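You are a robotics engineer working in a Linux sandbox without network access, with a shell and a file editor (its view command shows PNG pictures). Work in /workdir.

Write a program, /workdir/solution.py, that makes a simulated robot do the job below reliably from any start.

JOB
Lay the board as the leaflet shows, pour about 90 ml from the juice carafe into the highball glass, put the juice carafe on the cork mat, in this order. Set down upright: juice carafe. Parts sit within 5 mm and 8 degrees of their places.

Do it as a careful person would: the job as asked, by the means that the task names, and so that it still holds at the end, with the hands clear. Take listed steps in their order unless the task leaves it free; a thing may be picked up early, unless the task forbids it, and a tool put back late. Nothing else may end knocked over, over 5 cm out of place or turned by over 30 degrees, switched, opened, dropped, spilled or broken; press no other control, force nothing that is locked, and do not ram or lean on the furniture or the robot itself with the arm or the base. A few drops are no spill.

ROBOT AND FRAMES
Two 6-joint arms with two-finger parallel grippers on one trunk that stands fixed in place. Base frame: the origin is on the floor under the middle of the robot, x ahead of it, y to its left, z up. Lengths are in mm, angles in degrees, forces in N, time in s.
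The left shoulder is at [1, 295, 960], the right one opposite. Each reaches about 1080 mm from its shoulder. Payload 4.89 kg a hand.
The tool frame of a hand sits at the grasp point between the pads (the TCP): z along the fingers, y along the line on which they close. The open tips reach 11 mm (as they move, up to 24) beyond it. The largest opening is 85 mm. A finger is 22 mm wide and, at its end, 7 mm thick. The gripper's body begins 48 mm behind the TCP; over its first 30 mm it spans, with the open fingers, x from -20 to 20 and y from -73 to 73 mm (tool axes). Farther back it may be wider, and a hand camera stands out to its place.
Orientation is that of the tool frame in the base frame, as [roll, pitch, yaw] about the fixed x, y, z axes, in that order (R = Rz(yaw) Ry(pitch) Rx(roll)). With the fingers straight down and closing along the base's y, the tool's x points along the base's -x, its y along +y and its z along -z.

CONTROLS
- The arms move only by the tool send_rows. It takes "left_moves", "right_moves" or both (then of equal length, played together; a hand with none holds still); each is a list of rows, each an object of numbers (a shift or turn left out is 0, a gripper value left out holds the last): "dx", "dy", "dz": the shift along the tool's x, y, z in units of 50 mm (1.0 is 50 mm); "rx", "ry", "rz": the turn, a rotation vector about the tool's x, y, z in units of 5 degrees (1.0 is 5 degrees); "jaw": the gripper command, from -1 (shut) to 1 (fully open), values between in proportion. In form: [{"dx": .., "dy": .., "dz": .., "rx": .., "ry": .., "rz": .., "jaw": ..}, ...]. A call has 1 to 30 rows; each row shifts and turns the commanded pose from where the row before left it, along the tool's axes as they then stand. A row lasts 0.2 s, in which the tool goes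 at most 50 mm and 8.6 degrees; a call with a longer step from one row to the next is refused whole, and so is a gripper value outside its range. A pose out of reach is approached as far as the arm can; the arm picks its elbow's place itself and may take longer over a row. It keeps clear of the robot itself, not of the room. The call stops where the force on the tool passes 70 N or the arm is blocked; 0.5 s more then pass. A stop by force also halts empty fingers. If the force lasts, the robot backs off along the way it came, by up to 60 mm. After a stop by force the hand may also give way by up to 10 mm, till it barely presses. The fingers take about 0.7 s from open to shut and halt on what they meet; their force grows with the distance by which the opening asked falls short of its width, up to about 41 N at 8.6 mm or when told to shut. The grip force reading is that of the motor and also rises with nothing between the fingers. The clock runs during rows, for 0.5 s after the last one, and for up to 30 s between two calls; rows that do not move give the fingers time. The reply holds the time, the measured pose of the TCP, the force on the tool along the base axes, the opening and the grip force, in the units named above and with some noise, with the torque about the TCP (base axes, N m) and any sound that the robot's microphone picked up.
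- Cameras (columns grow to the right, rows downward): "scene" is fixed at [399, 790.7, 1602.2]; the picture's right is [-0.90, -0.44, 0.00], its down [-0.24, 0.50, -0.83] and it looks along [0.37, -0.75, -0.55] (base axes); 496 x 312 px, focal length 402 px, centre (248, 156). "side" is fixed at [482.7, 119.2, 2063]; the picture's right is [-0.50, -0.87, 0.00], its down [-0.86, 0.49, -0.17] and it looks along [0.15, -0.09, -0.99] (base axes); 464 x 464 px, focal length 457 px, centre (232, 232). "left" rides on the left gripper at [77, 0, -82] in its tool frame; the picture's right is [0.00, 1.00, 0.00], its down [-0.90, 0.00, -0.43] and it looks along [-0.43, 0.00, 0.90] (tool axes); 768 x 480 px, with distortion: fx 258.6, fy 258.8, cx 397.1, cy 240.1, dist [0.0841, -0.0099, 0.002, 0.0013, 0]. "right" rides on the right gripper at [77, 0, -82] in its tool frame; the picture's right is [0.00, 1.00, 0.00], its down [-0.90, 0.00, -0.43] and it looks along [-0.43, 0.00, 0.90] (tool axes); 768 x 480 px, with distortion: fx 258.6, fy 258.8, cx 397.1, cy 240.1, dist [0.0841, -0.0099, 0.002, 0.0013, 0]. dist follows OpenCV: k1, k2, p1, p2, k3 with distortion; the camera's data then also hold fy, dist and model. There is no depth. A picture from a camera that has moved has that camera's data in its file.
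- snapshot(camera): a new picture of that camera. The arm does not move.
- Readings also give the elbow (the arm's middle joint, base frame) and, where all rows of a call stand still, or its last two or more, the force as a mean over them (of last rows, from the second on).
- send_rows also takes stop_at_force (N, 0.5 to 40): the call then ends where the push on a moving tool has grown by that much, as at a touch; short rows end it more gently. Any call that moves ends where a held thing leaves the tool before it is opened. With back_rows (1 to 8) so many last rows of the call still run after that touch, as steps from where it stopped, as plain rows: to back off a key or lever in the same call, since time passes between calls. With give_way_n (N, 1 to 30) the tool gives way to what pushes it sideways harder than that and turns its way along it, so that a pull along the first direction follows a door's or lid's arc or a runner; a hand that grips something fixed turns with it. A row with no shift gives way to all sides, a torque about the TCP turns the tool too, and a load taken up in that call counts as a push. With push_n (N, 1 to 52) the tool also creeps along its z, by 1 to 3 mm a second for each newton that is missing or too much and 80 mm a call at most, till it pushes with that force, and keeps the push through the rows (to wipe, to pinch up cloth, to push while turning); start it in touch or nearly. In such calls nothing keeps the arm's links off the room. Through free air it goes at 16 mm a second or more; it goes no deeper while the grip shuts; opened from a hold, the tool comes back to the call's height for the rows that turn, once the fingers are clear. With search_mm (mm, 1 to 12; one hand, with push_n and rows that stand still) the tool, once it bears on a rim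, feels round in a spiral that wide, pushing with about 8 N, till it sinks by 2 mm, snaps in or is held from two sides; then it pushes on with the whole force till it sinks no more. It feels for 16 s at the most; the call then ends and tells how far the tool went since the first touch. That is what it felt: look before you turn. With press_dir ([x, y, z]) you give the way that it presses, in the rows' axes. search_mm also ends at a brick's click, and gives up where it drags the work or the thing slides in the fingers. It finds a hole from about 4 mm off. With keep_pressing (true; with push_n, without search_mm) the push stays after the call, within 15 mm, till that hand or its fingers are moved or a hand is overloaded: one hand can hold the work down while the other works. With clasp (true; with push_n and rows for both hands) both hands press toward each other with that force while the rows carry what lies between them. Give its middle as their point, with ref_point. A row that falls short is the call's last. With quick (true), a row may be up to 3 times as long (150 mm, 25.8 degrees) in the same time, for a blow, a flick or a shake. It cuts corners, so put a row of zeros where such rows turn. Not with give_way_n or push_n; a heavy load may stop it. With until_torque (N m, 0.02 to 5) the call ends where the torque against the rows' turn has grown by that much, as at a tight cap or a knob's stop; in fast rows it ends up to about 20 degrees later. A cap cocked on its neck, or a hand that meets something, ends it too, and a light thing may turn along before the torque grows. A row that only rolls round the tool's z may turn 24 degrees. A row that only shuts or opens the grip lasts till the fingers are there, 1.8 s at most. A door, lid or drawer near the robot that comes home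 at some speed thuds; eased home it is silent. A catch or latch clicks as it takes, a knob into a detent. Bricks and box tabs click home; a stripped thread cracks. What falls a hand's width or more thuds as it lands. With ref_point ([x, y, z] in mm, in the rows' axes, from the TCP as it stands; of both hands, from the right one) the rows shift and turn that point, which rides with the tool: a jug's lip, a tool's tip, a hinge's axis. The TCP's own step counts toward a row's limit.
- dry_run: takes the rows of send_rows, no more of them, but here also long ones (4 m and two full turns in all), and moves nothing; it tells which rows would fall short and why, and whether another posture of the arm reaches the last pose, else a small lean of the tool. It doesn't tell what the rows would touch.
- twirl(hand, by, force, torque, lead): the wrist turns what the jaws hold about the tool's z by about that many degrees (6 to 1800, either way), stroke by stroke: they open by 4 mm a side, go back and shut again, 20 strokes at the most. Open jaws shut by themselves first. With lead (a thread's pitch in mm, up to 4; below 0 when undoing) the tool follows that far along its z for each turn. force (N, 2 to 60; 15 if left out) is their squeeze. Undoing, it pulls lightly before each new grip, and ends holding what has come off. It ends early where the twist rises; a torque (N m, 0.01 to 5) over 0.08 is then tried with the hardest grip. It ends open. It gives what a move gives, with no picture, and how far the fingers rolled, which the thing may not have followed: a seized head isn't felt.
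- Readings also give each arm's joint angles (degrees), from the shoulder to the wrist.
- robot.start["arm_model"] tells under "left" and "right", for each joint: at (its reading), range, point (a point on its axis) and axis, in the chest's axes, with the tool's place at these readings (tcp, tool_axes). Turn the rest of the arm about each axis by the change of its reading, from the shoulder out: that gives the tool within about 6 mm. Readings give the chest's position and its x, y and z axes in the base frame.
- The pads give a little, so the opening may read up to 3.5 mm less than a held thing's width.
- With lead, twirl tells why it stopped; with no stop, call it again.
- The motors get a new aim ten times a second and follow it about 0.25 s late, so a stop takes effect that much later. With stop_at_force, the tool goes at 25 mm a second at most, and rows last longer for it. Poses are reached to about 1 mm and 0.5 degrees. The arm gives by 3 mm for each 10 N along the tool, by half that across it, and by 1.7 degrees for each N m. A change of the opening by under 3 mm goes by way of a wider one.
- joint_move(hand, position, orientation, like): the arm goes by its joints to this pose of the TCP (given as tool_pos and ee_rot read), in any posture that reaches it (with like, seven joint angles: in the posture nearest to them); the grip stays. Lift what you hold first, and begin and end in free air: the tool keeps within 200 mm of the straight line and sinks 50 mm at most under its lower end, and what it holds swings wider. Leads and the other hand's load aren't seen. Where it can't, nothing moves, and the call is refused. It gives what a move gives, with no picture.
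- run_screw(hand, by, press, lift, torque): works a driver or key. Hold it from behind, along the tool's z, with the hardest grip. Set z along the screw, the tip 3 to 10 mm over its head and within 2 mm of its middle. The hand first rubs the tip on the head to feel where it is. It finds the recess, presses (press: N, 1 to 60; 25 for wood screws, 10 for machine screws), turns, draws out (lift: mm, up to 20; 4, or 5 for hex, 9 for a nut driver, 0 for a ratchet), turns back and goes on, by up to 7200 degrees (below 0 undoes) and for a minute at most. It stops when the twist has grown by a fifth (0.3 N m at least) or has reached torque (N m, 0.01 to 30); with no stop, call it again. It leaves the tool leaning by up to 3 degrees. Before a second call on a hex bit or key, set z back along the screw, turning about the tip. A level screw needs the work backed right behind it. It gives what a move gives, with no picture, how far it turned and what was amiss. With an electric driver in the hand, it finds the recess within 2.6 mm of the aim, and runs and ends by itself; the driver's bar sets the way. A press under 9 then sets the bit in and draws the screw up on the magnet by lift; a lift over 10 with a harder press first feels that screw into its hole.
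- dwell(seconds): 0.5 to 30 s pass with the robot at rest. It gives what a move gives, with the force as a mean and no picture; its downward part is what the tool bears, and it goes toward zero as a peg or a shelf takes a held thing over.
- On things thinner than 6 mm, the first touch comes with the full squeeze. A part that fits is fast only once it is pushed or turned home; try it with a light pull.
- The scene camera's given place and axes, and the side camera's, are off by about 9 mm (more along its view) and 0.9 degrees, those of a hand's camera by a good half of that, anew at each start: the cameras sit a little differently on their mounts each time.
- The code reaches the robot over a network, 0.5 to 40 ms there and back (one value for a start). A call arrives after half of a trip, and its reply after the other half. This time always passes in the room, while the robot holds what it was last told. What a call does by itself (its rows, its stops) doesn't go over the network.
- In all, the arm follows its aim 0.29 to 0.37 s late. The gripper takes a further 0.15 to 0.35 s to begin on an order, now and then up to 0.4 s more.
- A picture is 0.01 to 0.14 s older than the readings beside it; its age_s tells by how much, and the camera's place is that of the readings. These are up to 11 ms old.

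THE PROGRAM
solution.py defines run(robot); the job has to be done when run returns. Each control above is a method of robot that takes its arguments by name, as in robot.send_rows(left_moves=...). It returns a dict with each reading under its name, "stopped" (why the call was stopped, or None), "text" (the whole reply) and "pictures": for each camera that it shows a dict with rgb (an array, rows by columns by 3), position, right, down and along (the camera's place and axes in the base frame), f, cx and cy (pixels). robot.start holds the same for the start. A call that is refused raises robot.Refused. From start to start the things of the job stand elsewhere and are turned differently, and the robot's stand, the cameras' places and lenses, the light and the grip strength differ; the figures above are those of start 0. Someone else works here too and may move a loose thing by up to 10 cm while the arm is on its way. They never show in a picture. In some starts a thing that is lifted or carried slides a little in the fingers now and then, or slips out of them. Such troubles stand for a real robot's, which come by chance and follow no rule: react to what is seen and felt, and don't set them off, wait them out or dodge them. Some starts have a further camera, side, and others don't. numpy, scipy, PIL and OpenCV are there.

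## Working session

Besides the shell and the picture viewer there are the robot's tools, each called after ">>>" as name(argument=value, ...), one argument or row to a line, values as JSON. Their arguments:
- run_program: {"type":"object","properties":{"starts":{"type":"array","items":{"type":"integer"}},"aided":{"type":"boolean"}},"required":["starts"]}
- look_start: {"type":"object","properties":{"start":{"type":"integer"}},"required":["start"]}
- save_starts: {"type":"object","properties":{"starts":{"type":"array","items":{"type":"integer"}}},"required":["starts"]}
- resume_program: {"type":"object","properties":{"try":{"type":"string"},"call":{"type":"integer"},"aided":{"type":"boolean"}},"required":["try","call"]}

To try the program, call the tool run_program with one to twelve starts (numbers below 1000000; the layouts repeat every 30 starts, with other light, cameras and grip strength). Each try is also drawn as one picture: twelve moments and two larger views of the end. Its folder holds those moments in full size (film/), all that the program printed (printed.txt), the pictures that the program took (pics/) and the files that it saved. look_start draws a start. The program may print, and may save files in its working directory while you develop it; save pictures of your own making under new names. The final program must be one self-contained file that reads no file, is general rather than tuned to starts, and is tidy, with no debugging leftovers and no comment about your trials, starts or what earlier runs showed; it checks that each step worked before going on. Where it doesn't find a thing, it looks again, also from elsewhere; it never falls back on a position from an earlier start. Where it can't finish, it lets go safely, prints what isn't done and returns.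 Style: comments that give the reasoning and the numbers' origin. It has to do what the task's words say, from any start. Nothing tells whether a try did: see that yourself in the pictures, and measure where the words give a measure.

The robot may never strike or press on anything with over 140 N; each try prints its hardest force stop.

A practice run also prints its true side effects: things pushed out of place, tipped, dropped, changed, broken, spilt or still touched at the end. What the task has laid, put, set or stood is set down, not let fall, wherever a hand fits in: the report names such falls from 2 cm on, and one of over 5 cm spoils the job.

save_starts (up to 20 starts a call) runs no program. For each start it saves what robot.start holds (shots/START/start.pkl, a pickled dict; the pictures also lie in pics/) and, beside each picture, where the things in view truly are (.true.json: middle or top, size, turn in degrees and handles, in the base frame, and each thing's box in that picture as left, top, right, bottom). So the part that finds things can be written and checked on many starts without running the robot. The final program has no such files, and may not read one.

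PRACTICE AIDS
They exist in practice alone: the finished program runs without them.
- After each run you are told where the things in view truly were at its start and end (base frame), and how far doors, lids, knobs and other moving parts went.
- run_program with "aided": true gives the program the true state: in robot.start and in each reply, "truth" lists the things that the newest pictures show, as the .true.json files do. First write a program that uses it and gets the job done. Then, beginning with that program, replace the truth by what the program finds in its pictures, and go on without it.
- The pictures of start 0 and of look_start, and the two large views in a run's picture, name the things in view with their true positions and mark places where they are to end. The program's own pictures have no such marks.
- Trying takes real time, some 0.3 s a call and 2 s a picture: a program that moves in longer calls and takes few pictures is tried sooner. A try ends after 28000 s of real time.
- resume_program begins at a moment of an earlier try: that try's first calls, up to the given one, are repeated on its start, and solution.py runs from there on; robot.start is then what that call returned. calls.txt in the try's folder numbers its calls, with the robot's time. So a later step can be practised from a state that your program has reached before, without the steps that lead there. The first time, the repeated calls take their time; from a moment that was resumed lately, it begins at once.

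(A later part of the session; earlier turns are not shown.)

>>> run_program(
  starts=[380,381,382,383,384,385,386,387,388,389],
)

```text
start 380: the program ran to its end; ended at 575 s after 293 calls; force stops 0; side effects: none; picture: runs/047_start380/film.png
truly, at the start (base frame, mm): serving board middle [722.0, 35.0, 956.0], turned 15.0 degrees; highball glass middle [487.0, -307.0, 1017.0], turned -52.0 degrees; large ice cube middle [590.0, 218.0, 959.0], turned 4.0 degrees; large ice cube middle [666.0, 185.0, 959.0], turned -63.0 degrees; large ice cube middle [745.0, 177.0, 959.0], turned 145.0 degrees; large ice cube middle [910.0, 304.0, 959.0], turned -117.0 degrees; notched orange wedge middle [827.0, 190.0, 983.0], turned -97.0 degrees; almond ramekin middle [630.0, -122.0, 962.0], turned 150.0 degrees; copper straw middle [889.0, -9.0, 965.0], turned -94.0 degrees; juice carafe middle [533.0, -160.0, 1018.0], turned 114.0 degrees; cork mat top [720.0, -260.0, 950.0], turned -90.0 degrees; rocks glass middle [510.0, 110.0, 1002.0], turned -79.0 degrees
truly, at the end (base frame, mm): serving board middle [722.0, 35.0, 956.0], turned 15.0 degrees; highball glass middle [669.0, 38.0, 1032.0], turned -112.0 degrees; large ice cube middle [670.0, 40.0, 986.0], turned -30.0 degrees; large ice cube middle [668.0, 37.0, 1014.0], turned -45.0 degrees; large ice cube middle [668.0, 38.0, 1042.0], turned 135.0 degrees; large ice cube middle [667.0, 38.0, 1070.0], turned 180.0 degrees; notched orange wedge middle [642.0, 32.0, 1103.0], turned -165.0 degrees; almond ramekin middle [778.0, 67.0, 977.0], turned 120.0 degrees; copper straw middle [734.0, -10.0, 964.0], turned -165.0 degrees; juice carafe middle [720.0, -259.0, 1023.0],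 turned 163.0 degrees; cork mat top [720.0, -260.0, 950.0], turned -90.0 degrees
Once more: the straw did not show where it had been.
Poured 89 ml.
All steps are done.

start 381: the program ran to its end; ended at 696 s after 359 calls; force stops 0; side effects: none; picture: runs/047_start381/film.png
truly, at the start (base frame, mm): serving board middle [718.0, -23.0, 956.0], turned -85.0 degrees; highball glass middle [582.0, -361.0, 1017.0], turned 130.0 degrees; large ice cube middle [822.0, 306.0, 963.0], turned 37.0 degrees; large ice cube middle [922.0, 179.0, 959.0], turned 0.0 degrees; large ice cube middle [1033.0, 250.0, 959.0], turned -27.0 degrees; large ice cube middle [648.0, 167.0, 959.0], turned 152.0 degrees; notched orange wedge middle [845.0, 92.0, 983.0], turned 127.0 degrees; almond ramekin middle [550.0, -221.0, 962.0], turned 53.0 degrees; copper straw middle [833.0, -107.0, 965.0], turned -83.0 degrees; juice carafe middle [697.0, -254.0, 1018.0], turned 21.0 degrees; cork mat top [720.0, -360.0, 950.0], turned -90.0 degrees; rocks glass middle [510.0, 10.0, 1002.0], turned -79.0 degrees
truly, at the end (base frame, mm): serving board middle [718.0, -23.0, 956.0], turned -85.0 degrees; highball glass middle [731.0, 27.0, 1032.0], turned 134.0 degrees; large ice cube middle [728.0, 21.0, 1014.0], turned -11.0 degrees; large ice cube middle [734.0, 32.0, 1042.0], turned -40.0 degrees; large ice cube middle [729.0, 24.0, 1070.0], turned -87.0 degrees; large ice cube middle [734.0, 27.0, 986.0], turned 155.0 degrees; notched orange wedge middle [728.0, 55.0, 1103.0], turned 95.0 degrees; almond ramekin middle [739.0, -85.0, 977.0], turned 58.0 degrees; copper straw middle [672.0, -26.0, 964.0], turned -85.0 degrees; juice carafe middle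 [721.0, -360.0, 1023.0], turned 110.0 degrees; cork mat top [720.0, -360.0, 950.0], turned -90.0 degrees
Once more: the cube did not show where it had been.
Poured 50 ml.
Poured 91 ml.
All steps are done.

start 382: the program ran to its end; ended at 842 s after 438 calls; force stops 0; side effects: dr juice tipped; spilled 82 ml or g; dr juice was dropped, not set down; something was spilt; picture: runs/047_start382/film.png
truly, at the start (base frame, mm): serving board middle [751.0, -262.0, 956.0], turned -77.0 degrees; highball glass middle [537.0, -400.0, 1017.0], turned 66.0 degrees; large ice cube middle [678.0, -76.0, 959.0], turned -5.0 degrees; large ice cube middle [725.0, 23.0, 959.0], turned 33.0 degrees; large ice cube middle [620.0, -60.0, 959.0], turned -88.0 degrees; large ice cube middle [880.0, 9.0, 959.0], turned -84.0 degrees; notched orange wedge middle [805.0, -83.0, 983.0], turned -92.0 degrees; almond ramekin middle [897.0, -480.0, 962.0], turned 156.0 degrees; copper straw middle [874.0, -141.0, 965.0], turned -87.0 degrees; juice carafe middle [555.0, -298.0, 1018.0], turned -15.0 degrees; cork mat top [720.0, -460.0, 950.0], turned -90.0 degrees; rocks glass middle [510.0, -90.0, 1002.0], turned -79.0 degrees
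truly, at the end (base frame, mm): serving board middle [751.0, -262.0, 956.0], turned -77.0 degrees; highball glass middle [754.0, -210.0, 1032.0], turned 79.0 degrees; large ice cube middle [754.0, -210.0, 1014.0], turned -32.0 degrees; large ice cube middle [758.0, -211.0, 1042.0], turned -1.0 degrees; large ice cube middle [753.0, -207.0, 986.0], turned -121.0 degrees; large ice cube middle [749.0, -213.0, 1070.0], turned -122.0 degrees; notched orange wedge middle [747.0, -184.0, 1103.0], turned -76.0 degrees; almond ramekin middle [781.0, -319.0, 977.0], turned 155.0 degrees; copper straw middle [707.0, -273.0, 964.0], turned -76.0 degrees; juice carafe middle [599.0, -257.0, 974.0], turned -153.0 degrees; cork mat top [720.0, -460.0, 950.0], turned -90.0 degrees
Once more: the glass did not show where it had been.
Once more: the straw did not show where it had been.
The carafe does not show well in the fingers.
The carafe does not show well in the fingers.
The carafe does not show well in the fingers.
The carafe does not show well in the fingers.
The carafe does not show well in the fingers.
The carafe does not show well in the fingers.
The carafe does not show well in the fingers.
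Poured 13 ml.
Once more: the carafe did not show where it had been.
Giving up: the carafe was not found.
Not done: 90 ml of juice into the glass; the carafe onto the cork mat.

start 383: the program ran to its end; ended at 626 s after 304 calls; force stops 0; side effects: none; picture: runs/047_start383/film.png
truly, at the start (base frame, mm): serving board middle [730.0, 4.0, 956.0], turned 66.0 degrees; highball glass middle [511.0, -278.0, 1017.0], turned -169.0 degrees; large ice cube middle [908.0, 360.0, 959.0], turned 32.0 degrees; large ice cube middle [666.0, 196.0, 959.0], turned -159.0 degrees; large ice cube middle [884.0, 231.0, 959.0], turned 140.0 degrees; large ice cube middle [594.0, 223.0, 959.0], turned 34.0 degrees; notched orange wedge middle [719.0, 219.0, 951.0], turned 78.0 degrees; almond ramekin middle [511.0, -189.0, 962.0], turned 161.0 degrees; copper straw middle [905.0, -59.0, 965.0], turned -88.0 degrees; juice carafe middle [892.0, -264.0, 1018.0], turned 90.0 degrees; cork mat top [720.0, -260.0, 950.0], turned -90.0 degrees; rocks glass middle [510.0, 110.0, 1002.0], turned -79.0 degrees
truly, at the end (base frame, mm): serving board middle [730.0, 4.0, 956.0], turned 66.0 degrees; highball glass middle [695.0, -36.0, 1032.0], turned -129.0 degrees; large ice cube middle [695.0, -35.0, 1070.0], turned 6.0 degrees; large ice cube middle [692.0, -33.0, 1014.0], turned -172.0 degrees; large ice cube middle [697.0, -33.0, 1042.0], turned 96.0 degrees; large ice cube middle [696.0, -38.0, 986.0], turned -8.0 degrees; notched orange wedge middle [684.0, -61.0, 1103.0], turned -113.0 degrees; almond ramekin middle [740.0, 67.0, 977.0], turned 167.0 degrees; copper straw middle [772.0, -16.0, 964.0], turned 65.0 degrees; juice carafe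 middle [719.0, -260.0, 1023.0], turned -19.0 degrees; cork mat top [720.0, -260.0, 950.0], turned -90.0 degrees
Poured 87 ml.
Once more: the carafe did not show where it had been.
All steps are done.

start 384: the program ran to its end; ended at 576 s after 293 calls; force stops 0; side effects: none; picture: runs/047_start384/film.png
truly, at the start (base frame, mm): serving board middle [703.0, 94.0, 956.0], turned -96.0 degrees; highball glass middle [472.0, -249.0, 1017.0], turned 6.0 degrees; large ice cube middle [773.0, 347.0, 963.0], turned -154.0 degrees; large ice cube middle [529.0, 291.0, 959.0], turned 92.0 degrees; large ice cube middle [713.0, 372.0, 959.0], turned -163.0 degrees; large ice cube middle [819.0, 245.0, 959.0], turned -69.0 degrees; notched orange wedge middle [851.0, 161.0, 951.0], turned -52.0 degrees; almond ramekin middle [636.0, -136.0, 962.0], turned -66.0 degrees; copper straw middle [839.0, -94.0, 965.0], turned -81.0 degrees; juice carafe middle [583.0, -285.0, 1018.0], turned -176.0 degrees; cork mat top [720.0, -260.0, 950.0], turned -90.0 degrees; rocks glass middle [510.0, 110.0, 1002.0], turned -79.0 degrees
truly, at the end (base frame, mm): serving board middle [703.0, 94.0, 956.0], turned -96.0 degrees; highball glass middle [724.0, 143.0, 1032.0], turned -15.0 degrees; large ice cube middle [723.0, 145.0, 1042.0], turned -111.0 degrees; large ice cube middle [726.0, 143.0, 986.0], turned 54.0 degrees; large ice cube middle [724.0, 142.0, 1014.0], turned -126.0 degrees; large ice cube middle [721.0, 143.0, 1070.0], turned -96.0 degrees; notched orange wedge middle [727.0, 170.0, 1103.0], turned -97.0 degrees; almond ramekin middle [713.0, 30.0, 977.0], turned -87.0 degrees; copper straw middle [657.0, 98.0, 964.0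], turned -96.0 degrees; juice carafe middle [719.0, -260.0, 1023.0], turned 163.0 degrees; cork mat top [720.0, -260.0, 950.0], turned -90.0 degrees
Poured 87 ml.
All steps are done.

start 385: the program ran to its end; ended at 608 s after 320 calls; force stops 0; side effects: none; picture: runs/047_start385/film.png
truly, at the start (base frame, mm): serving board middle [752.0, -79.0, 956.0], turned -86.0 degrees; highball glass middle [520.0, -283.0, 1017.0], turned 123.0 degrees; large ice cube middle [697.0, 217.0, 963.0], turned -79.0 degrees; large ice cube middle [734.0, 87.0, 959.0], turned -49.0 degrees; large ice cube middle [631.0, -1.0, 959.0], turned 28.0 degrees; large ice cube middle [881.0, 228.0, 959.0], turned 77.0 degrees; notched orange wedge middle [881.0, 141.0, 983.0], turned -120.0 degrees; almond ramekin middle [610.0, -264.0, 962.0], turned -9.0 degrees; copper straw middle [886.0, -187.0, 965.0], turned -106.0 degrees; juice carafe middle [777.0, -261.0, 1018.0], turned -85.0 degrees; cork mat top [720.0, -360.0, 950.0], turned -90.0 degrees; rocks glass middle [510.0, 10.0, 1002.0], turned -79.0 degrees
truly, at the end (base frame, mm): serving board middle [752.0, -79.0, 956.0], turned -86.0 degrees; highball glass middle [765.0, -28.0, 1032.0], turned 142.0 degrees; large ice cube middle [760.0, -27.0, 1014.0], turned -117.0 degrees; large ice cube middle [767.0, -34.0, 1042.0], turned -47.0 degrees; large ice cube middle [766.0, -27.0, 986.0], turned -12.0 degrees; large ice cube middle [766.0, -28.0, 1070.0], turned 124.0 degrees; notched orange wedge middle [763.0, 0.0, 1103.0], turned 94.0 degrees; almond ramekin middle [773.0, -139.0, 977.0], turned -5.0 degrees; copper straw middle [705.0, -83.0, 964.0], turned -86.0 degrees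; juice carafe middle [719.0, -360.0, 1023.0], turned 133.0 degrees; cork mat top [720.0, -360.0, 950.0], turned -90.0 degrees
Once more: the cube did not show where it had been.
Once more: the board did not show where it had been.
Poured 91 ml.
All steps are done.

start 386: the program ran to its end; ended at 607 s after 318 calls; force stops 0; side effects: none; picture: runs/047_start386/film.png
truly, at the start (base frame, mm): serving board middle [773.0, 125.0, 956.0], turned -91.0 degrees; highball glass middle [597.0, -180.0, 1017.0], turned 115.0 degrees; large ice cube middle [749.0, 293.0, 959.0], turned 90.0 degrees; large ice cube middle [687.0, 303.0, 959.0], turned -157.0 degrees; large ice cube middle [595.0, 214.0, 959.0], turned -180.0 degrees; large ice cube middle [917.0, 380.0, 959.0], turned 110.0 degrees; notched orange wedge middle [844.0, 264.0, 960.0], turned 150.0 degrees; almond ramekin middle [481.0, 45.0, 962.0], turned 0.0 degrees; copper straw middle [907.0, 86.0, 965.0], turned -89.0 degrees; juice carafe middle [567.0, 106.0, 1018.0], turned 92.0 degrees; cork mat top [720.0, -160.0, 950.0], turned -90.0 degrees; rocks glass middle [510.0, 210.0, 1002.0], turned -79.0 degrees
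truly, at the end (base frame, mm): serving board middle [773.0, 125.0, 956.0], turned -91.0 degrees; highball glass middle [790.0, 176.0, 1032.0], turned 159.0 degrees; large ice cube middle [792.0, 175.0, 1042.0], turned 103.0 degrees; large ice cube middle [784.0, 173.0, 1014.0], turned -153.0 degrees; large ice cube middle [789.0, 182.0, 986.0], turned -88.0 degrees; large ice cube middle [788.0, 173.0, 1070.0], turned 118.0 degrees; notched orange wedge middle [790.0, 203.0, 1103.0], turned 88.0 degrees; almond ramekin middle [785.0, 61.0, 977.0], turned -32.0 degrees; copper straw middle [726.0, 127.0, 964.0], turned 89.0 degrees; juice carafe middle [719.0, -160.0, 1023.0], turned 119.0 degrees; cork mat top [720.0, -160.0, 950.0], turned -90.0 degrees; rocks glass middle [510.0, 210.0, 1002.0], turned -79.0 degrees
Once more: the ramekin did not show where it had been.
Poured 87 ml.
Once more: the carafe did not show where it had been.
All steps are done.

start 387: the program ran to its end; ended at 567 s after 298 calls; force stops 0; side effects: none; picture: runs/047_start387/film.png
truly, at the start (base frame, mm): serving board middle [715.0, -200.0, 956.0], turned 93.0 degrees; highball glass middle [467.0, -370.0, 1017.0], turned 79.0 degrees; large ice cube middle [786.0, 247.0, 963.0], turned -163.0 degrees; large ice cube middle [657.0, 0.0, 959.0], turned 61.0 degrees; large ice cube middle [792.0, -22.0, 959.0], turned 75.0 degrees; large ice cube middle [906.0, 219.0, 959.0], turned 160.0 degrees; notched orange wedge middle [862.0, 49.0, 951.0], turned 61.0 degrees; almond ramekin middle [579.0, -322.0, 962.0], turned -96.0 degrees; copper straw middle [860.0, -232.0, 965.0], turned -117.0 degrees; juice carafe middle [747.0, -512.0, 1018.0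], turned 17.0 degrees; cork mat top [720.0, -410.0, 950.0], turned -90.0 degrees; rocks glass middle [510.0, -40.0, 1002.0], turned -79.0 degrees
truly, at the end (base frame, mm): serving board middle [715.0, -200.0, 956.0], turned 93.0 degrees; highball glass middle [701.0, -253.0, 1032.0], turned 88.0 degrees; large ice cube middle [702.0, -257.0, 1042.0], turned -118.0 degrees; large ice cube middle [695.0, -256.0, 986.0], turned 32.0 degrees; large ice cube middle [700.0, -256.0, 1014.0], turned 31.0 degrees; large ice cube middle [699.0, -247.0, 1070.0], turned 137.0 degrees; notched orange wedge middle [702.0, -279.0, 1103.0], turned 93.0 degrees; almond ramekin middle [696.0, -140.0, 977.0], turned -105.0 degrees; copper straw middle [760.0, -199.0, 964.0], turned 93.0 degrees; juice carafe middle [716.0, -411.0, 1023.0], turned 94.0 degrees; cork mat top [720.0, -410.0, 950.0], turned -90.0 degrees
Poured 95 ml.
Once more: the carafe did not show where it had been.
All steps are done.

start 388: the program ran to its end; ended at 556 s after 289 calls; force stops 0; side effects: none; picture: runs/047_start388/film.png
truly, at the start (base frame, mm): serving board middle [674.0, -45.0, 956.0], turned 89.0 degrees; highball glass middle [532.0, -295.0, 1017.0], turned 98.0 degrees; large ice cube middle [637.0, 219.0, 959.0], turned 144.0 degrees; large ice cube middle [902.0, 190.0, 959.0], turned -53.0 degrees; large ice cube middle [569.0, 254.0, 959.0], turned -70.0 degrees; large ice cube middle [707.0, 229.0, 959.0], turned -31.0 degrees; notched orange wedge middle [801.0, 57.0, 983.0], turned -72.0 degrees; almond ramekin middle [856.0, -288.0, 962.0], turned -13.0 degrees; copper straw middle [911.0, -21.0, 965.0], turned -90.0 degrees; juice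 carafe middle [821.0, -143.0, 1018.0], turned 99.0 degrees; cork mat top [720.0, -260.0, 950.0], turned -90.0 degrees; rocks glass middle [510.0, 110.0, 1002.0], turned -79.0 degrees
truly, at the end (base frame, mm): serving board middle [674.0, -45.0, 956.0], turned 89.0 degrees; highball glass middle [657.0, -94.0, 1032.0], turned 96.0 degrees; large ice cube middle [658.0, -94.0, 1014.0], turned 90.0 degrees; large ice cube middle [657.0, -92.0, 1070.0], turned -90.0 degrees; large ice cube middle [656.0, -95.0, 986.0], turned -75.0 degrees; large ice cube middle [657.0, -93.0, 1042.0], turned -75.0 degrees; notched orange wedge middle [657.0, -121.0, 1103.0], turned -89.0 degrees; almond ramekin middle [660.0, 18.0, 977.0], turned -14.0 degrees; copper straw middle [720.0, -45.0, 964.0], turned -90.0 degrees; juice carafe middle [720.0, -262.0, 1023.0], turned 88.0 degrees; cork mat top [720.0, -260.0, 950.0], turned -90.0 degrees
Poured 87 ml.
Once more: the carafe did not show where it had been.
All steps are done.

start 389: the program ran to its end; ended at 558 s after 290 calls; force stops 0; side effects: none; picture: runs/047_start389/film.png
truly, at the start (base frame, mm): serving board middle [724.0, -27.0, 956.0], turned 109.0 degrees; highball glass middle [600.0, -242.0, 1017.0], turned -71.0 degrees; large ice cube middle [835.0, 347.0, 959.0], turned -40.0 degrees; large ice cube middle [710.0, 212.0, 959.0], turned -116.0 degrees; large ice cube middle [611.0, 147.0, 959.0], turned 29.0 degrees; large ice cube middle [777.0, 373.0, 959.0], turned 4.0 degrees; notched orange wedge middle [791.0, 163.0, 983.0], turned -115.0 degrees; almond ramekin middle [567.0, -54.0, 962.0], turned 48.0 degrees; copper straw middle [884.0, 17.0, 965.0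], turned -101.0 degrees; juice carafe middle [855.0, -294.0, 1018.0], turned 171.0 degrees; cork mat top [720.0, -260.0, 950.0], turned -90.0 degrees; rocks glass middle [510.0, 110.0, 1002.0], turned -79.0 degrees
truly, at the end (base frame, mm): serving board middle [724.0, -27.0, 956.0], turned 109.0 degrees; highball glass middle [726.0, -78.0, 1032.0], turned -97.0 degrees; large ice cube middle [722.0, -72.0, 1070.0], turned -61.0 degrees; large ice cube middle [729.0, -75.0, 1014.0], turned -166.0 degrees; large ice cube middle [725.0, -85.0, 986.0], turned 104.0 degrees; large ice cube middle [728.0, -81.0, 1042.0], turned -60.0 degrees; notched orange wedge middle [735.0, -104.0, 1103.0], turned -71.0 degrees; almond ramekin middle [688.0, 26.0, 977.0], turned 53.0 degrees; copper straw middle [768.0, -13.0, 964.0], turned -70.0 degrees; juice carafe middle [720.0, -259.0, 1023.0], turned 32.0 degrees; cork mat top [720.0, -260.0, 950.0], turned -90.0 degrees
Once more: the glass did not show where it had been.
Poured 87 ml.
All steps are done.
```

```bash
cd /workdir; cat runs/047_start382/printed.txt; grep -n snapshot runs/047_start382/calls.txt | tail -60
```

```text
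Once more: the glass did not show where it had been.
Once more: the straw did not show where it had been.
The carafe does not show well in the fingers.
The carafe does not show well in the fingers.
The carafe does not show well in the fingers.
The carafe does not show well in the fingers.
The carafe does not show well in the fingers.
The carafe does not show well in the fingers.
The carafe does not show well in the fingers.
Poured 13 ml.
Once more: the carafe did not show where it had been.
Giving up: the carafe was not found.
Not done: 90 ml of juice into the glass; the carafe onto the cork mat.
217:217 424.4 s snapshot
220:220 427.7 s snapshot
223:223 431.1 s snapshot
227:227 437.6 s snapshot
230:230 441.6 s snapshot
233:233 447.2 s snapshot
238:238 458.0 s snapshot
247:247 478.7 s snapshot
251:251 483.4 s snapshot
255:255 488.9 s snapshot
259:259 495.3 s snapshot
263:263 503.8 s snapshot
273:273 529.7 s snapshot
277:277 535.3 s snapshot
281:281 542.1 s snapshot
285:285 548.0 s snapshot
289:289 554.8 s snapshot
293:293 561.9 s snapshot
297:297 569.5 s snapshot
300:300 576.0 s snapshot
306:306 589.0 s snapshot
309:309 592.6 s snapshot
312:312 595.9 s snapshot
315:315 599.8 s snapshot
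320:320 609.8 s snapshot
323:323 614.3 s snapshot
327:327 626.1 s snapshot
331:331 635.6 s snapshot
334:334 640.6 s snapshot
337:337 644.5 s snapshot
342:342 653.6 s snapshot
345:345 658.2 s snapshot
348:348 662.8 s snapshot
351:351 668.6 s snapshot
354:354 673.6 s snapshot
357:357 677.6 s snapshot
361:361 688.2 s snapshot
364:364 692.8 s snapshot
368:368 703.5 s snapshot
372:372 712.9 s snapshot
375:375 717.9 s snapshot
378:378 722.1 s snapshot
382:382 729.6 s snapshot
385:385 734.2 s snapshot
388:388 738.8 s snapshot
391:391 744.7 s snapshot
394:394 749.7 s snapshot
397:397 753.9 s snapshot
401:401 765.9 s snapshot
404:404 770.4 s snapshot
407:407 775.0 s snapshot
410:410 780.8 s snapshot
413:413 785.8 s snapshot
416:416 791.0 s snapshot
420:420 798.5 s snapshot
423:423 803.1 s snapshot
427:427 814.5 s snapshot
431:431 823.9 s snapshot
434:434 829.0 s snapshot
437:437 833.2 s snapshot
```

```bash
cd /workdir; ls dev/parts; wc dev/parts/*; cat dev/parts/8*
```

```text
1_geometry.py
2_things.py
3_cameras.py
4_finding.py
5_motion.py
6_eyes.py
7_planning.py
8_job.py
   224   1351   8956 dev/parts/1_geometry.py
    92    584   4549 dev/parts/2_things.py
   291   1821  14280 dev/parts/3_cameras.py
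   361   2666  19955 dev/parts/4_finding.py
   245   1454  12279 dev/parts/5_motion.py
   224   1490  13023 dev/parts/6_eyes.py
   259   2067  15361 dev/parts/7_planning.py
   535   2942  27090 dev/parts/8_job.py
  2231  14375 115493 total


# ---------------------------------------------------------------- the job

STEPS = {                        # in their order: the thing that is handled, and what is asked
    "glass": ("glass", "the highball glass into its recess"),
    "ice": ("cube", "the ice cubes into the glass"),
    "wedge": ("wedge", "the orange wedge onto the rim"),
    "ramekin": ("ramekin", "the ramekin into its recess"),
    "straw": ("straw", "the straw into the groove"),
    "juice": ("carafe", "90 ml of juice into the glass"),
    "carafe": ("carafe", "the carafe onto the cork mat"),
}
PATIENCE = 14                    # parts of a step, failed or not, that one thing may take

LIP_SHORT, LIP_OVER = 19.0, 14.0     # the lip pours from here, short of the glass's axis and over its rim
# The carafe's tilt against the level of the juice that stays in it.
TILTS, LEVELS = (79.4, 74.4, 69.4, 58.4), (28.0, 45.0, 61.0, 92.0)
ML_PER_MM = np.pi * CARAFE_BORE ** 2 / 1000


def mouth_of(glass, yaw):
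    """The frame in the middle of the glass's rim; its x is the way the juice is to go."""
    return placed(*glass.pose[:3, 3] + ROUND["glass"][1] * UP, yaw)


def pouring(mouth, tilt):
    """The carafe's pose at a tilt.

    Till the juice nears the lip, the carafe keeps higher and farther back, clear of the glass."""
    early = max(56.0 - tilt, 0.0)
    lip = shift(-LIP_SHORT - early ** 2 / 55, 0, LIP_OVER + min(1.2 * early, 40.0))
    return mouth @ lip @ turn("y", tilt) @ shift(-SPOUT, 0, -ROUND["carafe"][1])


def cost_of(plans):
    return min((plan.cost for plan in plans if plan), default=np.inf)


class Job:
    def __init__(self, robot):
        self.arms = Arms(robot)
        self.room = Room(self.arms)
        self.eyes = Eyes(self.room)
        self.planner = Planner(self.room)
        self.setbacks = (Failed, robot.Refused)
        self.taken, self.foreseen, self.cup_moved, self.ice_fell = {}, set(), False, False
        self.full_level, self.poured, self.extra_tilt = None, 0.0, 0.0

    # ---- where things belong

    def places(self, kind):
        """What the thing goes on, and the poses there that are equally right."""
        around = [turn("z", yaw) for yaw in range(0, 360, 180 if kind in ("wedge", "straw") else 15)]
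        base = self.room.the({"cube": "glass", "wedge": "glass", "carafe": "mat"}.get(kind, "board"))
        if kind == "wedge":
            place = on_rim(base, yaw_of(self.room.the("board").pose) + 180)
        else:
            # The fingers do not fit into the glass: a cube is let go 10 mm into its mouth.
            place = base.pose @ shift(*{"glass": (*GLASS_SEAT, SEAT), "ramekin": (*RAMEKIN_SEAT, SEAT),
                                        "straw": (*GROOVE, SEAT + STRAW_R), "carafe": (0, 0, MAT[2]),
                                        "cube": (0, 0, ROUND["glass"][1] - 10)}[kind])
        return base, [place @ each for each in around]

    def in_place(self, thing):
        pose, place = thing.pose, self.places(thing.kind)[1][0]
        askew = abs(wrapped(yaw_of(pose) - yaw_of(place), 180)) * (thing.kind not in ROUND)
        # The groove holds the straw to 3.5 mm, and it is seen to no better than that along its length.
        leeway = 7.0 if thing.kind == "straw" and abs(between(place, pose)[1:3, 3]).max() < 3.5 else 4.0
        return thing.in_hand is None and length(pose[:3, 3] - place[:3, 3]) < leeway and askew < 6.0

    def done(self, step):
        if step == "ice":
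            return self.eyes.expected["cube"] == 0
        if step == "juice":
            return self.poured > POUR_ML - 7
        try:
            return self.in_place(self.room.the(step))
        except Failed:
            return False

    def destination(self, thing):
        name = thing.in_hand is None and posture(thing.kind, thing.pose)
        if name == "upturned wedge":
            rolled = turn("x", -HOLDS[name].roll)
            return self.planner.onto(thing, self.planner.free_spots(thing, rolled, self.planner.within_both, 5))
        if name == "lying wedge":
            return self.to_other_hand(thing)
        if thing.kind == "carafe" and not self.done("juice"):
            return self.over_glass(thing)
        base, goals = self.places(thing.kind)
        return self.planner.onto(thing, goals, [base])

    # ---- taking and letting go

    def grip(self, hand):
        """The hand's grip as it is now, after whatever slides were seen."""
        return self.taken[hand]._replace(pose=np.linalg.inv(self.room.held[hand].in_hand))

    def has_swung(self, hand):
        return length(turn_of(self.room.held[hand].in_hand @ self.taken[hand].pose)) > 1.0

    def holding(self, hand, hold):
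        opening = self.arms.opening(hand)
        return max(hold.width - 3.5, hold.squeeze + 0.8) < opening < hold.width + 2.1

    def check_load(self, hand):
        """Take a picture, and see from it how the load sits: it may have slid in the fingers."""
        view, kind = self.eyes.snap(hand), self.room.held[hand].kind
        if not self.holding(hand, self.taken[hand].hold):
            raise Failed(f"the {kind} left the fingers")
        # A cube has room to spare in the glass's mouth; the straw cannot slide and still be held.
        pivot = self.taken[hand].hold.height * UP
        if kind not in ("cube", "straw") and not self.eyes.sees_load(hand, view, pivot):
            print(f"The {kind} does not show well in the fingers.")
        return view

    def take(self, hand, thing, grip, tool):
        """Feel the way in to the tool's pose and shut the fingers; back out if either fails."""
        arms = self.arms
        if arms.feel(hand, tool, 5.0, 3.0) and length(between(arms.pose(hand), tool)[:3, 3]) > 2.5:
            why = f"the fingers met something on their way round the {thing.kind}"
        else:
            arms.jaws(hand, grip.hold.squeeze)
            arms.rest(hand, 1)
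            if self.holding(hand, grip.hold):
                self.room.held[hand], self.taken[hand], self.extra_tilt = thing, grip, 0.0
                thing.in_hand = np.linalg.inv(grip.pose)
                return
            why = f"the fingers shut to {arms.opening(hand):.0f} mm, which is not the {thing.kind}"
            arms.jaws(hand, grip.hold.before)
        arms.move(hand, [backed(tool)], GENTLE)
        raise Failed(why)

    def let_go(self, hand, back=STAND_OFF):
        thing, self.room.held[hand] = self.room.held[hand], None
        thing.pose, thing.in_hand = self.arms.pose(hand) @ thing.in_hand, None
        self.arms.jaws(hand, self.taken[hand].hold.after)
        self.arms.move(hand, [backed(self.arms.aim[hand], back)], GENTLE)

    def pick(self, thing, plan):
        arms, room, eyes, hand, hold = self.arms, self.room, self.eyes, plan.hand, plan.grip.hold
        room.park(other(hand))
        arms.jaws(hand, hold.before)
        room.go(hand, backed(thing.pose @ plan.symmetry @ plan.grip.pose))
        eyes.confirm(thing, hand, [eyes.snap(hand)])
        tool = thing.pose @ plan.symmetry @ plan.grip.pose
        if self.planner.reaching(hand, thing, thing.pose, tool, hold)[0] == np.inf:
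            raise Failed(f"the {thing.kind} lies otherwise than the grip was chosen for")
        arms.move(hand, [backed(tool, STAND_OFF - 10)], GENTLE)
        try:
            self.take(hand, thing, plan.grip, tool)
        except Failed:
            self.planner.misses[id(plan.grip)] += 1
            eyes.search(thing, hand)
            raise
        arms.move(hand, [raised(arms.aim[hand], hold.lift)], (7.0, 3.0))

    def choose(self, hand, destination):
        """The goal of the destination that suits the hand best, with the grip that it has."""
        thing, grip, here = self.room.held[hand], self.grip(hand), self.arms.aim[hand]
        options = [(cost + steps_between(here, goal @ grip.pose, QUICK) / 80, goal)
                   for cost, goal in destination(hand, grip)]
        for _, goal in cheapest(options, 8):
            if self.room.route(hand, here, raised(goal @ grip.pose, grip.hold.lift), grip.hold.width, thing):
                return goal
        return None

    def carry_over(self, hand, goal):
        self.room.go(hand, raised(goal @ self.grip(hand).pose, self.taken[hand].hold.lift))
        return self.check_load(hand)

    def set_aside(self, hand, spot=None):
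        """Stand what the hand holds on the bare counter; failing that, lay it there as it hangs."""
        arms, thing, hold = self.arms, self.room.held[hand], self.taken[hand].hold
        if spot is None:
            hanging = spin(turn_of(arms.aim[hand] @ thing.in_hand))
            for attitude in (turn("x", -hold.roll), hanging):
                spots = self.planner.free_spots(thing, attitude, arms.aim[hand][:2, 3], 5)
                if spot is None and spots:
                    spot = self.choose(hand, self.planner.onto(thing, spots))
        if spot is None:
            raise Failed(f"there is no free spot for the {thing.kind}")
        self.carry_over(hand, spot)
        tool = spot @ self.grip(hand).pose
        arms.move(hand, [raised(tool, min(hold.lift, 20))], GENTLE)
        arms.feel(hand, raised(tool, -12))
        self.let_go(hand)
        thing.pose = spot
        self.eyes.confirm(thing, hand, [self.eyes.snap(hand)])

    def lower(self, hand, goal):
        """Lower the load onto its place; if it lands on an edge, try a little to each side."""
        arms, thing = self.arms, self.room.held[hand]
        # How far over its place a thing can first touch, and how high it may be let go: with the
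        # straw the fingertips meet the board first, and with a wedge that has rolled, the rim.
        edge, slack = {"wedge": (NOTCH, 10.0), "cube": (10.0, 3.0), "straw": (10.0, 14.0),
                       "carafe": (6.0, 8.0)}.get(thing.kind, (BOARD[2] - SEAT, 4.0))
        sides = ([(x, 0, 0) for x in (2.5, -2.5, 5, -5)] if thing.kind == "wedge"
                 else [*ring(2.2, 0, 6), *ring(4.4, 0, 10)])
        for aside in [(0, 0, 0), *sides]:
            tool = goal @ shift(*aside) @ self.grip(hand).pose
            arms.move(hand, [raised(tool, edge + 12)], GENTLE)
            touched = arms.feel(hand, raised(tool, 0 if thing.kind == "cube" else -12))
            self.check_load(hand)
            height = (arms.pose(hand) @ thing.in_hand)[2, 3] - goal[2, 3]
            if height < slack and (touched or thing.kind == "cube"):
                return
            arms.move(hand, [raised(tool, edge + 12)], GENTLE)
            if not touched:
                break
        arms.move(hand, [raised(tool, self.taken[hand].hold.lift)], GENTLE)
        self.set_aside(hand)        # to be seen and taken afresh
        raise Failed(f"the {thing.kind} ended {height:.0f} mm over its place")

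    def put(self, hand):
        """Set what the hand holds on its place, and see that it is there."""
        room, eyes, thing = self.room, self.eyes, self.room.held[hand]
        base, goal = self.places(thing.kind)[0], self.choose(hand, self.destination(thing))
        if goal is None:
            return self.set_aside(hand)
        on_base = between(base.pose, goal)
        eyes.confirm(base, hand, [self.carry_over(hand, goal)])
        if not self.planner.onto(thing, [base.pose @ on_base], [base])(hand, self.grip(hand)):
            raise Failed(f"the {thing.kind} has shifted in the fingers")
        self.lower(hand, base.pose @ on_base)
        self.let_go(hand)
        thing.pose = base.pose @ on_base
        if thing.kind == "cube":    # it was let go inside the mouth, and cannot jam in the glass
            room.things.remove(thing)
            eyes.expected["cube"] -= 1
        eyes.confirm(base if thing.kind == "cube" else thing, hand, [eyes.snap(hand)])

    # ---- a wedge that lies on its side

    def to_other_hand(self, thing):
        """The destination that holds a lying wedge up for the other hand to take by its peel."""
        def destination(hand, grip):
            inward = -np.sign(self.arms.base[hand][1])
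            tools = [placed(x, -inward * y, COUNTER + z, inward * yaw) @ leaning((lean, 0), 0)
                     for x, y, z, yaw, lean in product((480, 580), (-40, 40), (200,), (70, 90), (40, 55))]
            costs = self.planner.in_and_out(hand, tools, grip.hold.after, 0, (), self.room.besides(thing))
            goals = [tool @ np.linalg.inv(grip.pose) for tool in tools]
            takers = self.takers(other(hand), thing)
            costs += [self.receiving(other(hand), takers, goal, tool)[0] for goal, tool in zip(goals, tools)]
            return [(cost, raised(goal, -grip.hold.lift)) for cost, goal in zip(costs, goals) if cost < np.inf]
        return destination

    def takers(self, hand, thing):
        """The grips by the peel with which this hand can seat the wedge, each with that cost."""
        base, goals = self.places("wedge")
        onto = self.planner.onto(thing, goals, [base])
        return [Grip(grip.hold, symmetry @ grip.pose, grip.cost + cost) for grip in grips_of("wedge")
                for cost, _ in cheapest(onto(hand, grip), 1) for symmetry, _ in symmetries("wedge")]

    def receiving(self, hand, grips, wedge, giver):
        """The cost and the grip with which the hand best takes the wedge from the giving tool."""
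        if not grips:
            return np.inf, None
        tools = [wedge @ grip.pose for grip in grips]
        opening = HOLDS["wedge"].before
        gaps = self.room.gap_between_arms(hand, tools, opening, giver, HOLDS["lying wedge"].after)
        costs = self.planner.in_and_out(hand, tools, opening, 0, (), self.room.besides(self.room.the("wedge")))
        costs = np.where(gaps > 3, costs + [grip.cost for grip in grips], np.inf)
        return costs.min(), grips[costs.argmin()]

    def hand_over(self, giver):
        arms, room, taker, thing = self.arms, self.room, other(giver), self.room.held[giver]
        room.park(taker)
        goal = self.choose(giver, self.to_other_hand(thing))
        if goal is None:
            return self.set_aside(giver)
        self.carry_over(giver, goal)
        wedge = arms.pose(giver) @ thing.in_hand
        cost, grip = self.receiving(taker, self.takers(taker, thing), wedge, arms.aim[giver])
        if cost == np.inf:
            raise Failed("the wedge has shifted out of the other hand's reach")
        tool = wedge @ grip.pose
        arms.jaws(taker, grip.hold.before)
        room.go(taker, backed(tool))
        arms.move(taker, [backed(tool, 30)], GENTLE)
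        self.take(taker, thing, grip, tool)
        room.held[giver] = None
        arms.jaws(giver, 76)
        for hand in (giver, taker):
            arms.move(hand, [backed(arms.aim[hand], 50)], GENTLE)
        room.park(giver)

    # ---- pouring

    def over_glass(self, thing):
        """The destination that stands the carafe beside the glass, where it can tip to pour."""
        glass, away = self.room.the("glass"), yaw_of(self.room.the("board").pose) + 180
        # The carafe keeps 70 degrees or more from the wedge's side of the rim.
        mouths = [mouth_of(glass, away + off) for off in range(-110, 111, 10)]
        mat, on_mat = self.places("carafe")

        def destination(hand, grip):
            # The hand leans back from the spout; its camera then sees the juice from under the rim.
            if grip.pose[0, 2] < 0.2 or grip.pose[0, 0] > 0:
                return []
            load = Thing("carafe", thing.pose, np.linalg.inv(grip.pose))
            costs = np.max([self.room.crowding(hand, [pouring(mouth, tilt) @ grip.pose for mouth in mouths],
                                               grip.hold.width, load, [glass], self.room.besides(thing))
                            for tilt in (0, 25, 50, 65, 80)], 0)
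            onward = min([TIGHT] + [cost for cost, _ in self.planner.onto(thing, on_mat, [mat])(hand, grip)])
            return [(cost + onward, raised(pouring(mouth, 0), -grip.hold.lift))
                    for cost, mouth in zip(costs, mouths) if cost < np.inf]
        return destination

    def gauge(self, hand, mouth):
        """Hold the carafe plumb, and tell from its level how much has been poured.

        Glare or the red glass behind it can spoil a reading, so it is read from three sides."""
        arms, carafe, levels = self.arms, self.room.held[hand], []
        for yaw in (0, 18, -18, 0, 36, -36, 0):
            tool = pouring(mouth, 0) @ turn("z", yaw) @ self.grip(hand).pose
            free = yaw == 0 or self.room.crowding(hand, tool, arms.opening(hand), carafe)[0] < 0.6
            if free and len(levels) < 3:
                arms.move(hand, [tool], GENTLE, upright=True)
                arms.rest(hand, 4)
                view = self.check_load(hand).of_load()
                pose = arms.pose(hand) @ carafe.in_hand
                if pose[2, 2] > cos(2.0):       # else the picture only showed that it has swung
                    levels += filter(None, [juice_level(pose, view)])
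        if not levels:
            raise Failed("the level of the juice does not show")
        self.full_level = self.full_level or np.median(levels)
        self.poured = (self.full_level - np.median(levels)) * ML_PER_MM

    def tilt_for(self, poured):
        return np.interp(self.full_level - poured / ML_PER_MM, LEVELS, TILTS)

    def tip(self, hand, mouth, first, second, step):
        """Tip the carafe about its lip from one tilt to another, by so many degrees a row."""
        def tools(tilts):
            return [pouring(mouth, tilt) @ self.grip(hand).pose for tilt in tilts]

        self.arms.move(hand, tools([first]), GENTLE, upright=first == 0)
        tilts = np.linspace(first, second, int(abs(second - first) / step) + 2)[1:]
        why = self.arms.follow(hand, tools(tilts))
        if why:
            self.arms.move(hand, tools((40, 20, 0)), GENTLE)
            raise Failed(f"the pour was stopped: {why}")

    def pour(self, hand):
        """Tip the carafe until no more than the juice that is to stay can stay in it."""
        glass = self.room.the("glass")
        goal = self.choose(hand, self.over_glass(self.room.held[hand]))
        if goal is not None:        # the carafe hides the glass, but not the board that holds it
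            self.eyes.confirm(self.room.the("board"), hand, [self.carry_over(hand, goal)])
        # A carafe that has swung, or slid so far that it would, is set down and taken afresh.
        slid = self.grip(hand).pose[2, 3] - self.taken[hand].pose[2, 3]
        if goal is None or slid > 10 or self.has_swung(hand):
            return self.set_aside(hand)
        mouth = mouth_of(glass, yaw_of(goal))
        self.gauge(hand, mouth)
        if not self.done("juice"):
            dry = self.tilt_for(self.poured) - 6.5      # up to here none runs out
            self.tip(hand, mouth, 0, dry, 3.0)
            self.check_load(hand)
            # A swing is seen only to 3 degrees, and what is poured too much cannot be taken back.
            last = self.tilt_for(POUR_ML) + (-3.0 if self.has_swung(hand) else self.extra_tilt)
            self.tip(hand, mouth, dry, last, 0.45)
            self.arms.rest(hand, 15)
            self.tip(hand, mouth, last, 0, 3.0)
            self.gauge(hand, mouth)
            self.extra_tilt += min(self.tilt_for(POUR_ML) - self.tilt_for(self.poured), 2.0)
        print(f"Poured {self.poured:.0f} ml.")

    # ---- the steps in their order

    def relay(self, thing, plan):
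        self.pick(thing, plan)
        self.set_aside(plan.hand, plan.goal)

    def poke(self, ways):
        """Feel along the cheapest of the ways with shut fingers; say whether anything stopped them."""
        if not ways:
            return False
        _, hand, *tools = cheapest(ways, 1)[0]
        self.room.park(other(hand))
        self.arms.jaws(hand, 0)
        self.room.go(hand, backed(tools[0]))
        stopped = any(self.arms.feel(hand, tool, 4.0, 3.0) for tool in tools)
        self.arms.move(hand, [backed(self.arms.aim[hand])], GENTLE)
        return stopped

    def make_way(self, thing, kinds, hindrance):
        """Move a neighbour of the thing or its place, if that lowers a cost enough; say if so."""
        room, now = self.room, hindrance()
        ends = np.vstack([thing.surface(), apply(self.places(thing.kind)[1][0], SURFACE[thing.kind])])
        for neighbour in room.besides(thing) if now > TIGHT else []:
            if neighbour.kind not in kinds or neighbour.distance(ends).min() > 120:
                continue
            if self.cup_moved if neighbour.kind == "cup" else self.in_place(neighbour):
                continue
            room.things.remove(neighbour)
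            hinders = hindrance() + 1.0 < now
            room.things.append(neighbour)
            aside = hinders and self.planner.out_of_the_way(neighbour, hindrance)
            if cost_of([aside]) + 0.5 < now:
                self.pick(neighbour, aside)
                self.cup_moved |= neighbour.kind == "cup"
                self.set_aside(aside.hand, aside.goal)
                return True
        return False

    def fetch_forward(self, thing):
        """Free a thing or move it to a better spot now, if the garnished glass would box it in."""
        room, planner, glass = self.room, self.planner, self.room.the("glass")
        self.make_way(thing, ["cup"], lambda: cost_of(planner.takes(thing, thing.pose)))
        now, glass.pose = glass.pose, self.places("glass")[1][0]
        garnish = [Thing("wedge", self.places("wedge")[1][0])] * (thing.kind not in ("cube", "wedge"))
        room.things += garnish
        later = cost_of(planner.takes(thing, thing.pose))
        spots = later > TIGHT and planner.waiting_spots(thing, self.destination(thing))
        room.things, glass.pose = [each for each in room.things if each not in garnish], now
        plan = spots and planner.halfway(thing, spots)
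        if cost_of([plan]) + 1.0 < later:
            self.relay(thing, plan)

    def fetch(self, kind):
        """Pick up a thing of that kind; if no grip takes it to its place, first make that possible."""
        planner = self.planner
        for thing in sorted(self.room.all(kind), key=lambda thing: length(thing.pose[:2, 3])):
            destination = self.destination(thing)
            plan = planner.direct(thing, thing.pose, destination)
            if cost_of([plan]) < TIGHT:
                return self.pick(thing, plan)

        def taking():
            return cost_of(planner.takes(thing, thing.pose))

        def whole_way():
            return cost_of([planner.direct(thing, thing.pose, destination)])

        if self.make_way(thing, HOLDS, taking) or self.make_way(thing, HOLDS, whole_way):
            return None
        spots = taking() < np.inf and planner.waiting_spots(thing, destination)
        halfway = spots and planner.halfway(thing, spots)
        if cost_of([halfway]) + 1.5 < cost_of([plan]):
            return self.relay(thing, halfway)
        if plan is None:
            if kind not in ROUND:
                self.poke(planner.nudges(thing))
            self.eyes.search(thing)
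            raise Failed(f"no grip took the {kind} from where it lay")
        return self.pick(thing, plan)

    def advance(self, step):
        """Do the next part of a step."""
        kind = STEPS[step][0]
        for hand, load in self.room.held.items():
            if load and (load.kind != kind or self.taken[hand].hold is HOLDS["upturned wedge"]):
                return self.set_aside(hand)
            if load and self.taken[hand].hold is HOLDS["lying wedge"]:
                return self.hand_over(hand)
            if load:
                return self.pour(hand) if step == "juice" else self.put(hand)
        for thing in list(self.room.things) if step == "glass" else []:
            if thing.kind in ("cube", "wedge", "ramekin", "straw", "carafe") and thing not in self.foreseen:
                self.fetch_forward(thing)
                self.foreseen.add(thing)
        return self.fetch(kind)

    def feel_for_ice(self):
        """The cubes stand on one another in the glass, so all are in if the topmost can be felt."""
        glass = self.room.the("glass")
        into_top = apply(glass.pose, (GLASS_FLOOR + CUBES * CUBE - 8) * UP)
        if self.poke(self.planner.probes(into_top, glass)):
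            self.eyes.expected["cube"] = 0
        self.ice_fell = False

    def catch_up(self):
        """Notice a load that has slipped out, and find whatever is missing."""
        for hand, load in self.room.held.items():
            if load and not self.holding(hand, self.taken[hand].hold):
                self.let_go(hand, back=0)
                load.pose = placed(*load.pose[:2, 3], COUNTER)
                self.ice_fell |= load.kind == "cube"
                self.eyes.search(load, hand)
        if self.ice_fell and self.eyes.missing() == ["cube"]:       # it may have fallen into the glass
            if self.room.all("cube"):
                return
            self.feel_for_ice()
        if self.eyes.missing():
            for hand in filter(self.room.held.get, HANDS):
                self.set_aside(hand)
            self.eyes.survey()

    def work(self):
        """Go on with the first step that is not done, until all are or one has taken too long."""
        tries, step, reviewed = Counter(), "glass", set()
        while tries[step] < PATIENCE * (2 if step in ("ice", "juice") else 1):
            tries[step] += 1
            try:
                self.catch_up()
                step = next((step for step in STEPS if not self.done(step)), None)
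                # The laid board is looked over once before the pour and once at the end.
                if step in ("juice", None) and step not in reviewed:
                    reviewed.add(step)
                    self.eyes.review(self.room.the("glass"))
                elif step:
                    self.advance(step)
                else:
                    return
            except self.setbacks as why:
                print(f"Once more: {why}.")
                self.arms.rest(HANDS[0], 4)
            except Lost as why:
                print(f"Giving up: {why}.")
                return

    def finish(self):
        """Set down what is still held, clear the hands away, and say what is left undone."""
        for hand in sorted(HANDS, key=lambda hand: not self.room.held[hand]):
            with suppress(*self.setbacks):
                if self.room.held[hand]:
                    self.set_aside(hand)
            with suppress(*self.setbacks):
                if self.room.held[hand]:        # no way to a free spot: onto what is under it
                    self.arms.feel(hand, raised(self.arms.aim[hand], -250), step=4.0)
                    self.let_go(hand)
                self.room.park(hand)
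        undone = [text for step, (_, text) in STEPS.items() if not self.done(step)]
        print("Not done: " + "; ".join(undone) + "." if undone else "All steps are done.")


def run(robot):
    job = Job(robot)
    try:
        job.work()
    finally:
        job.finish()
```

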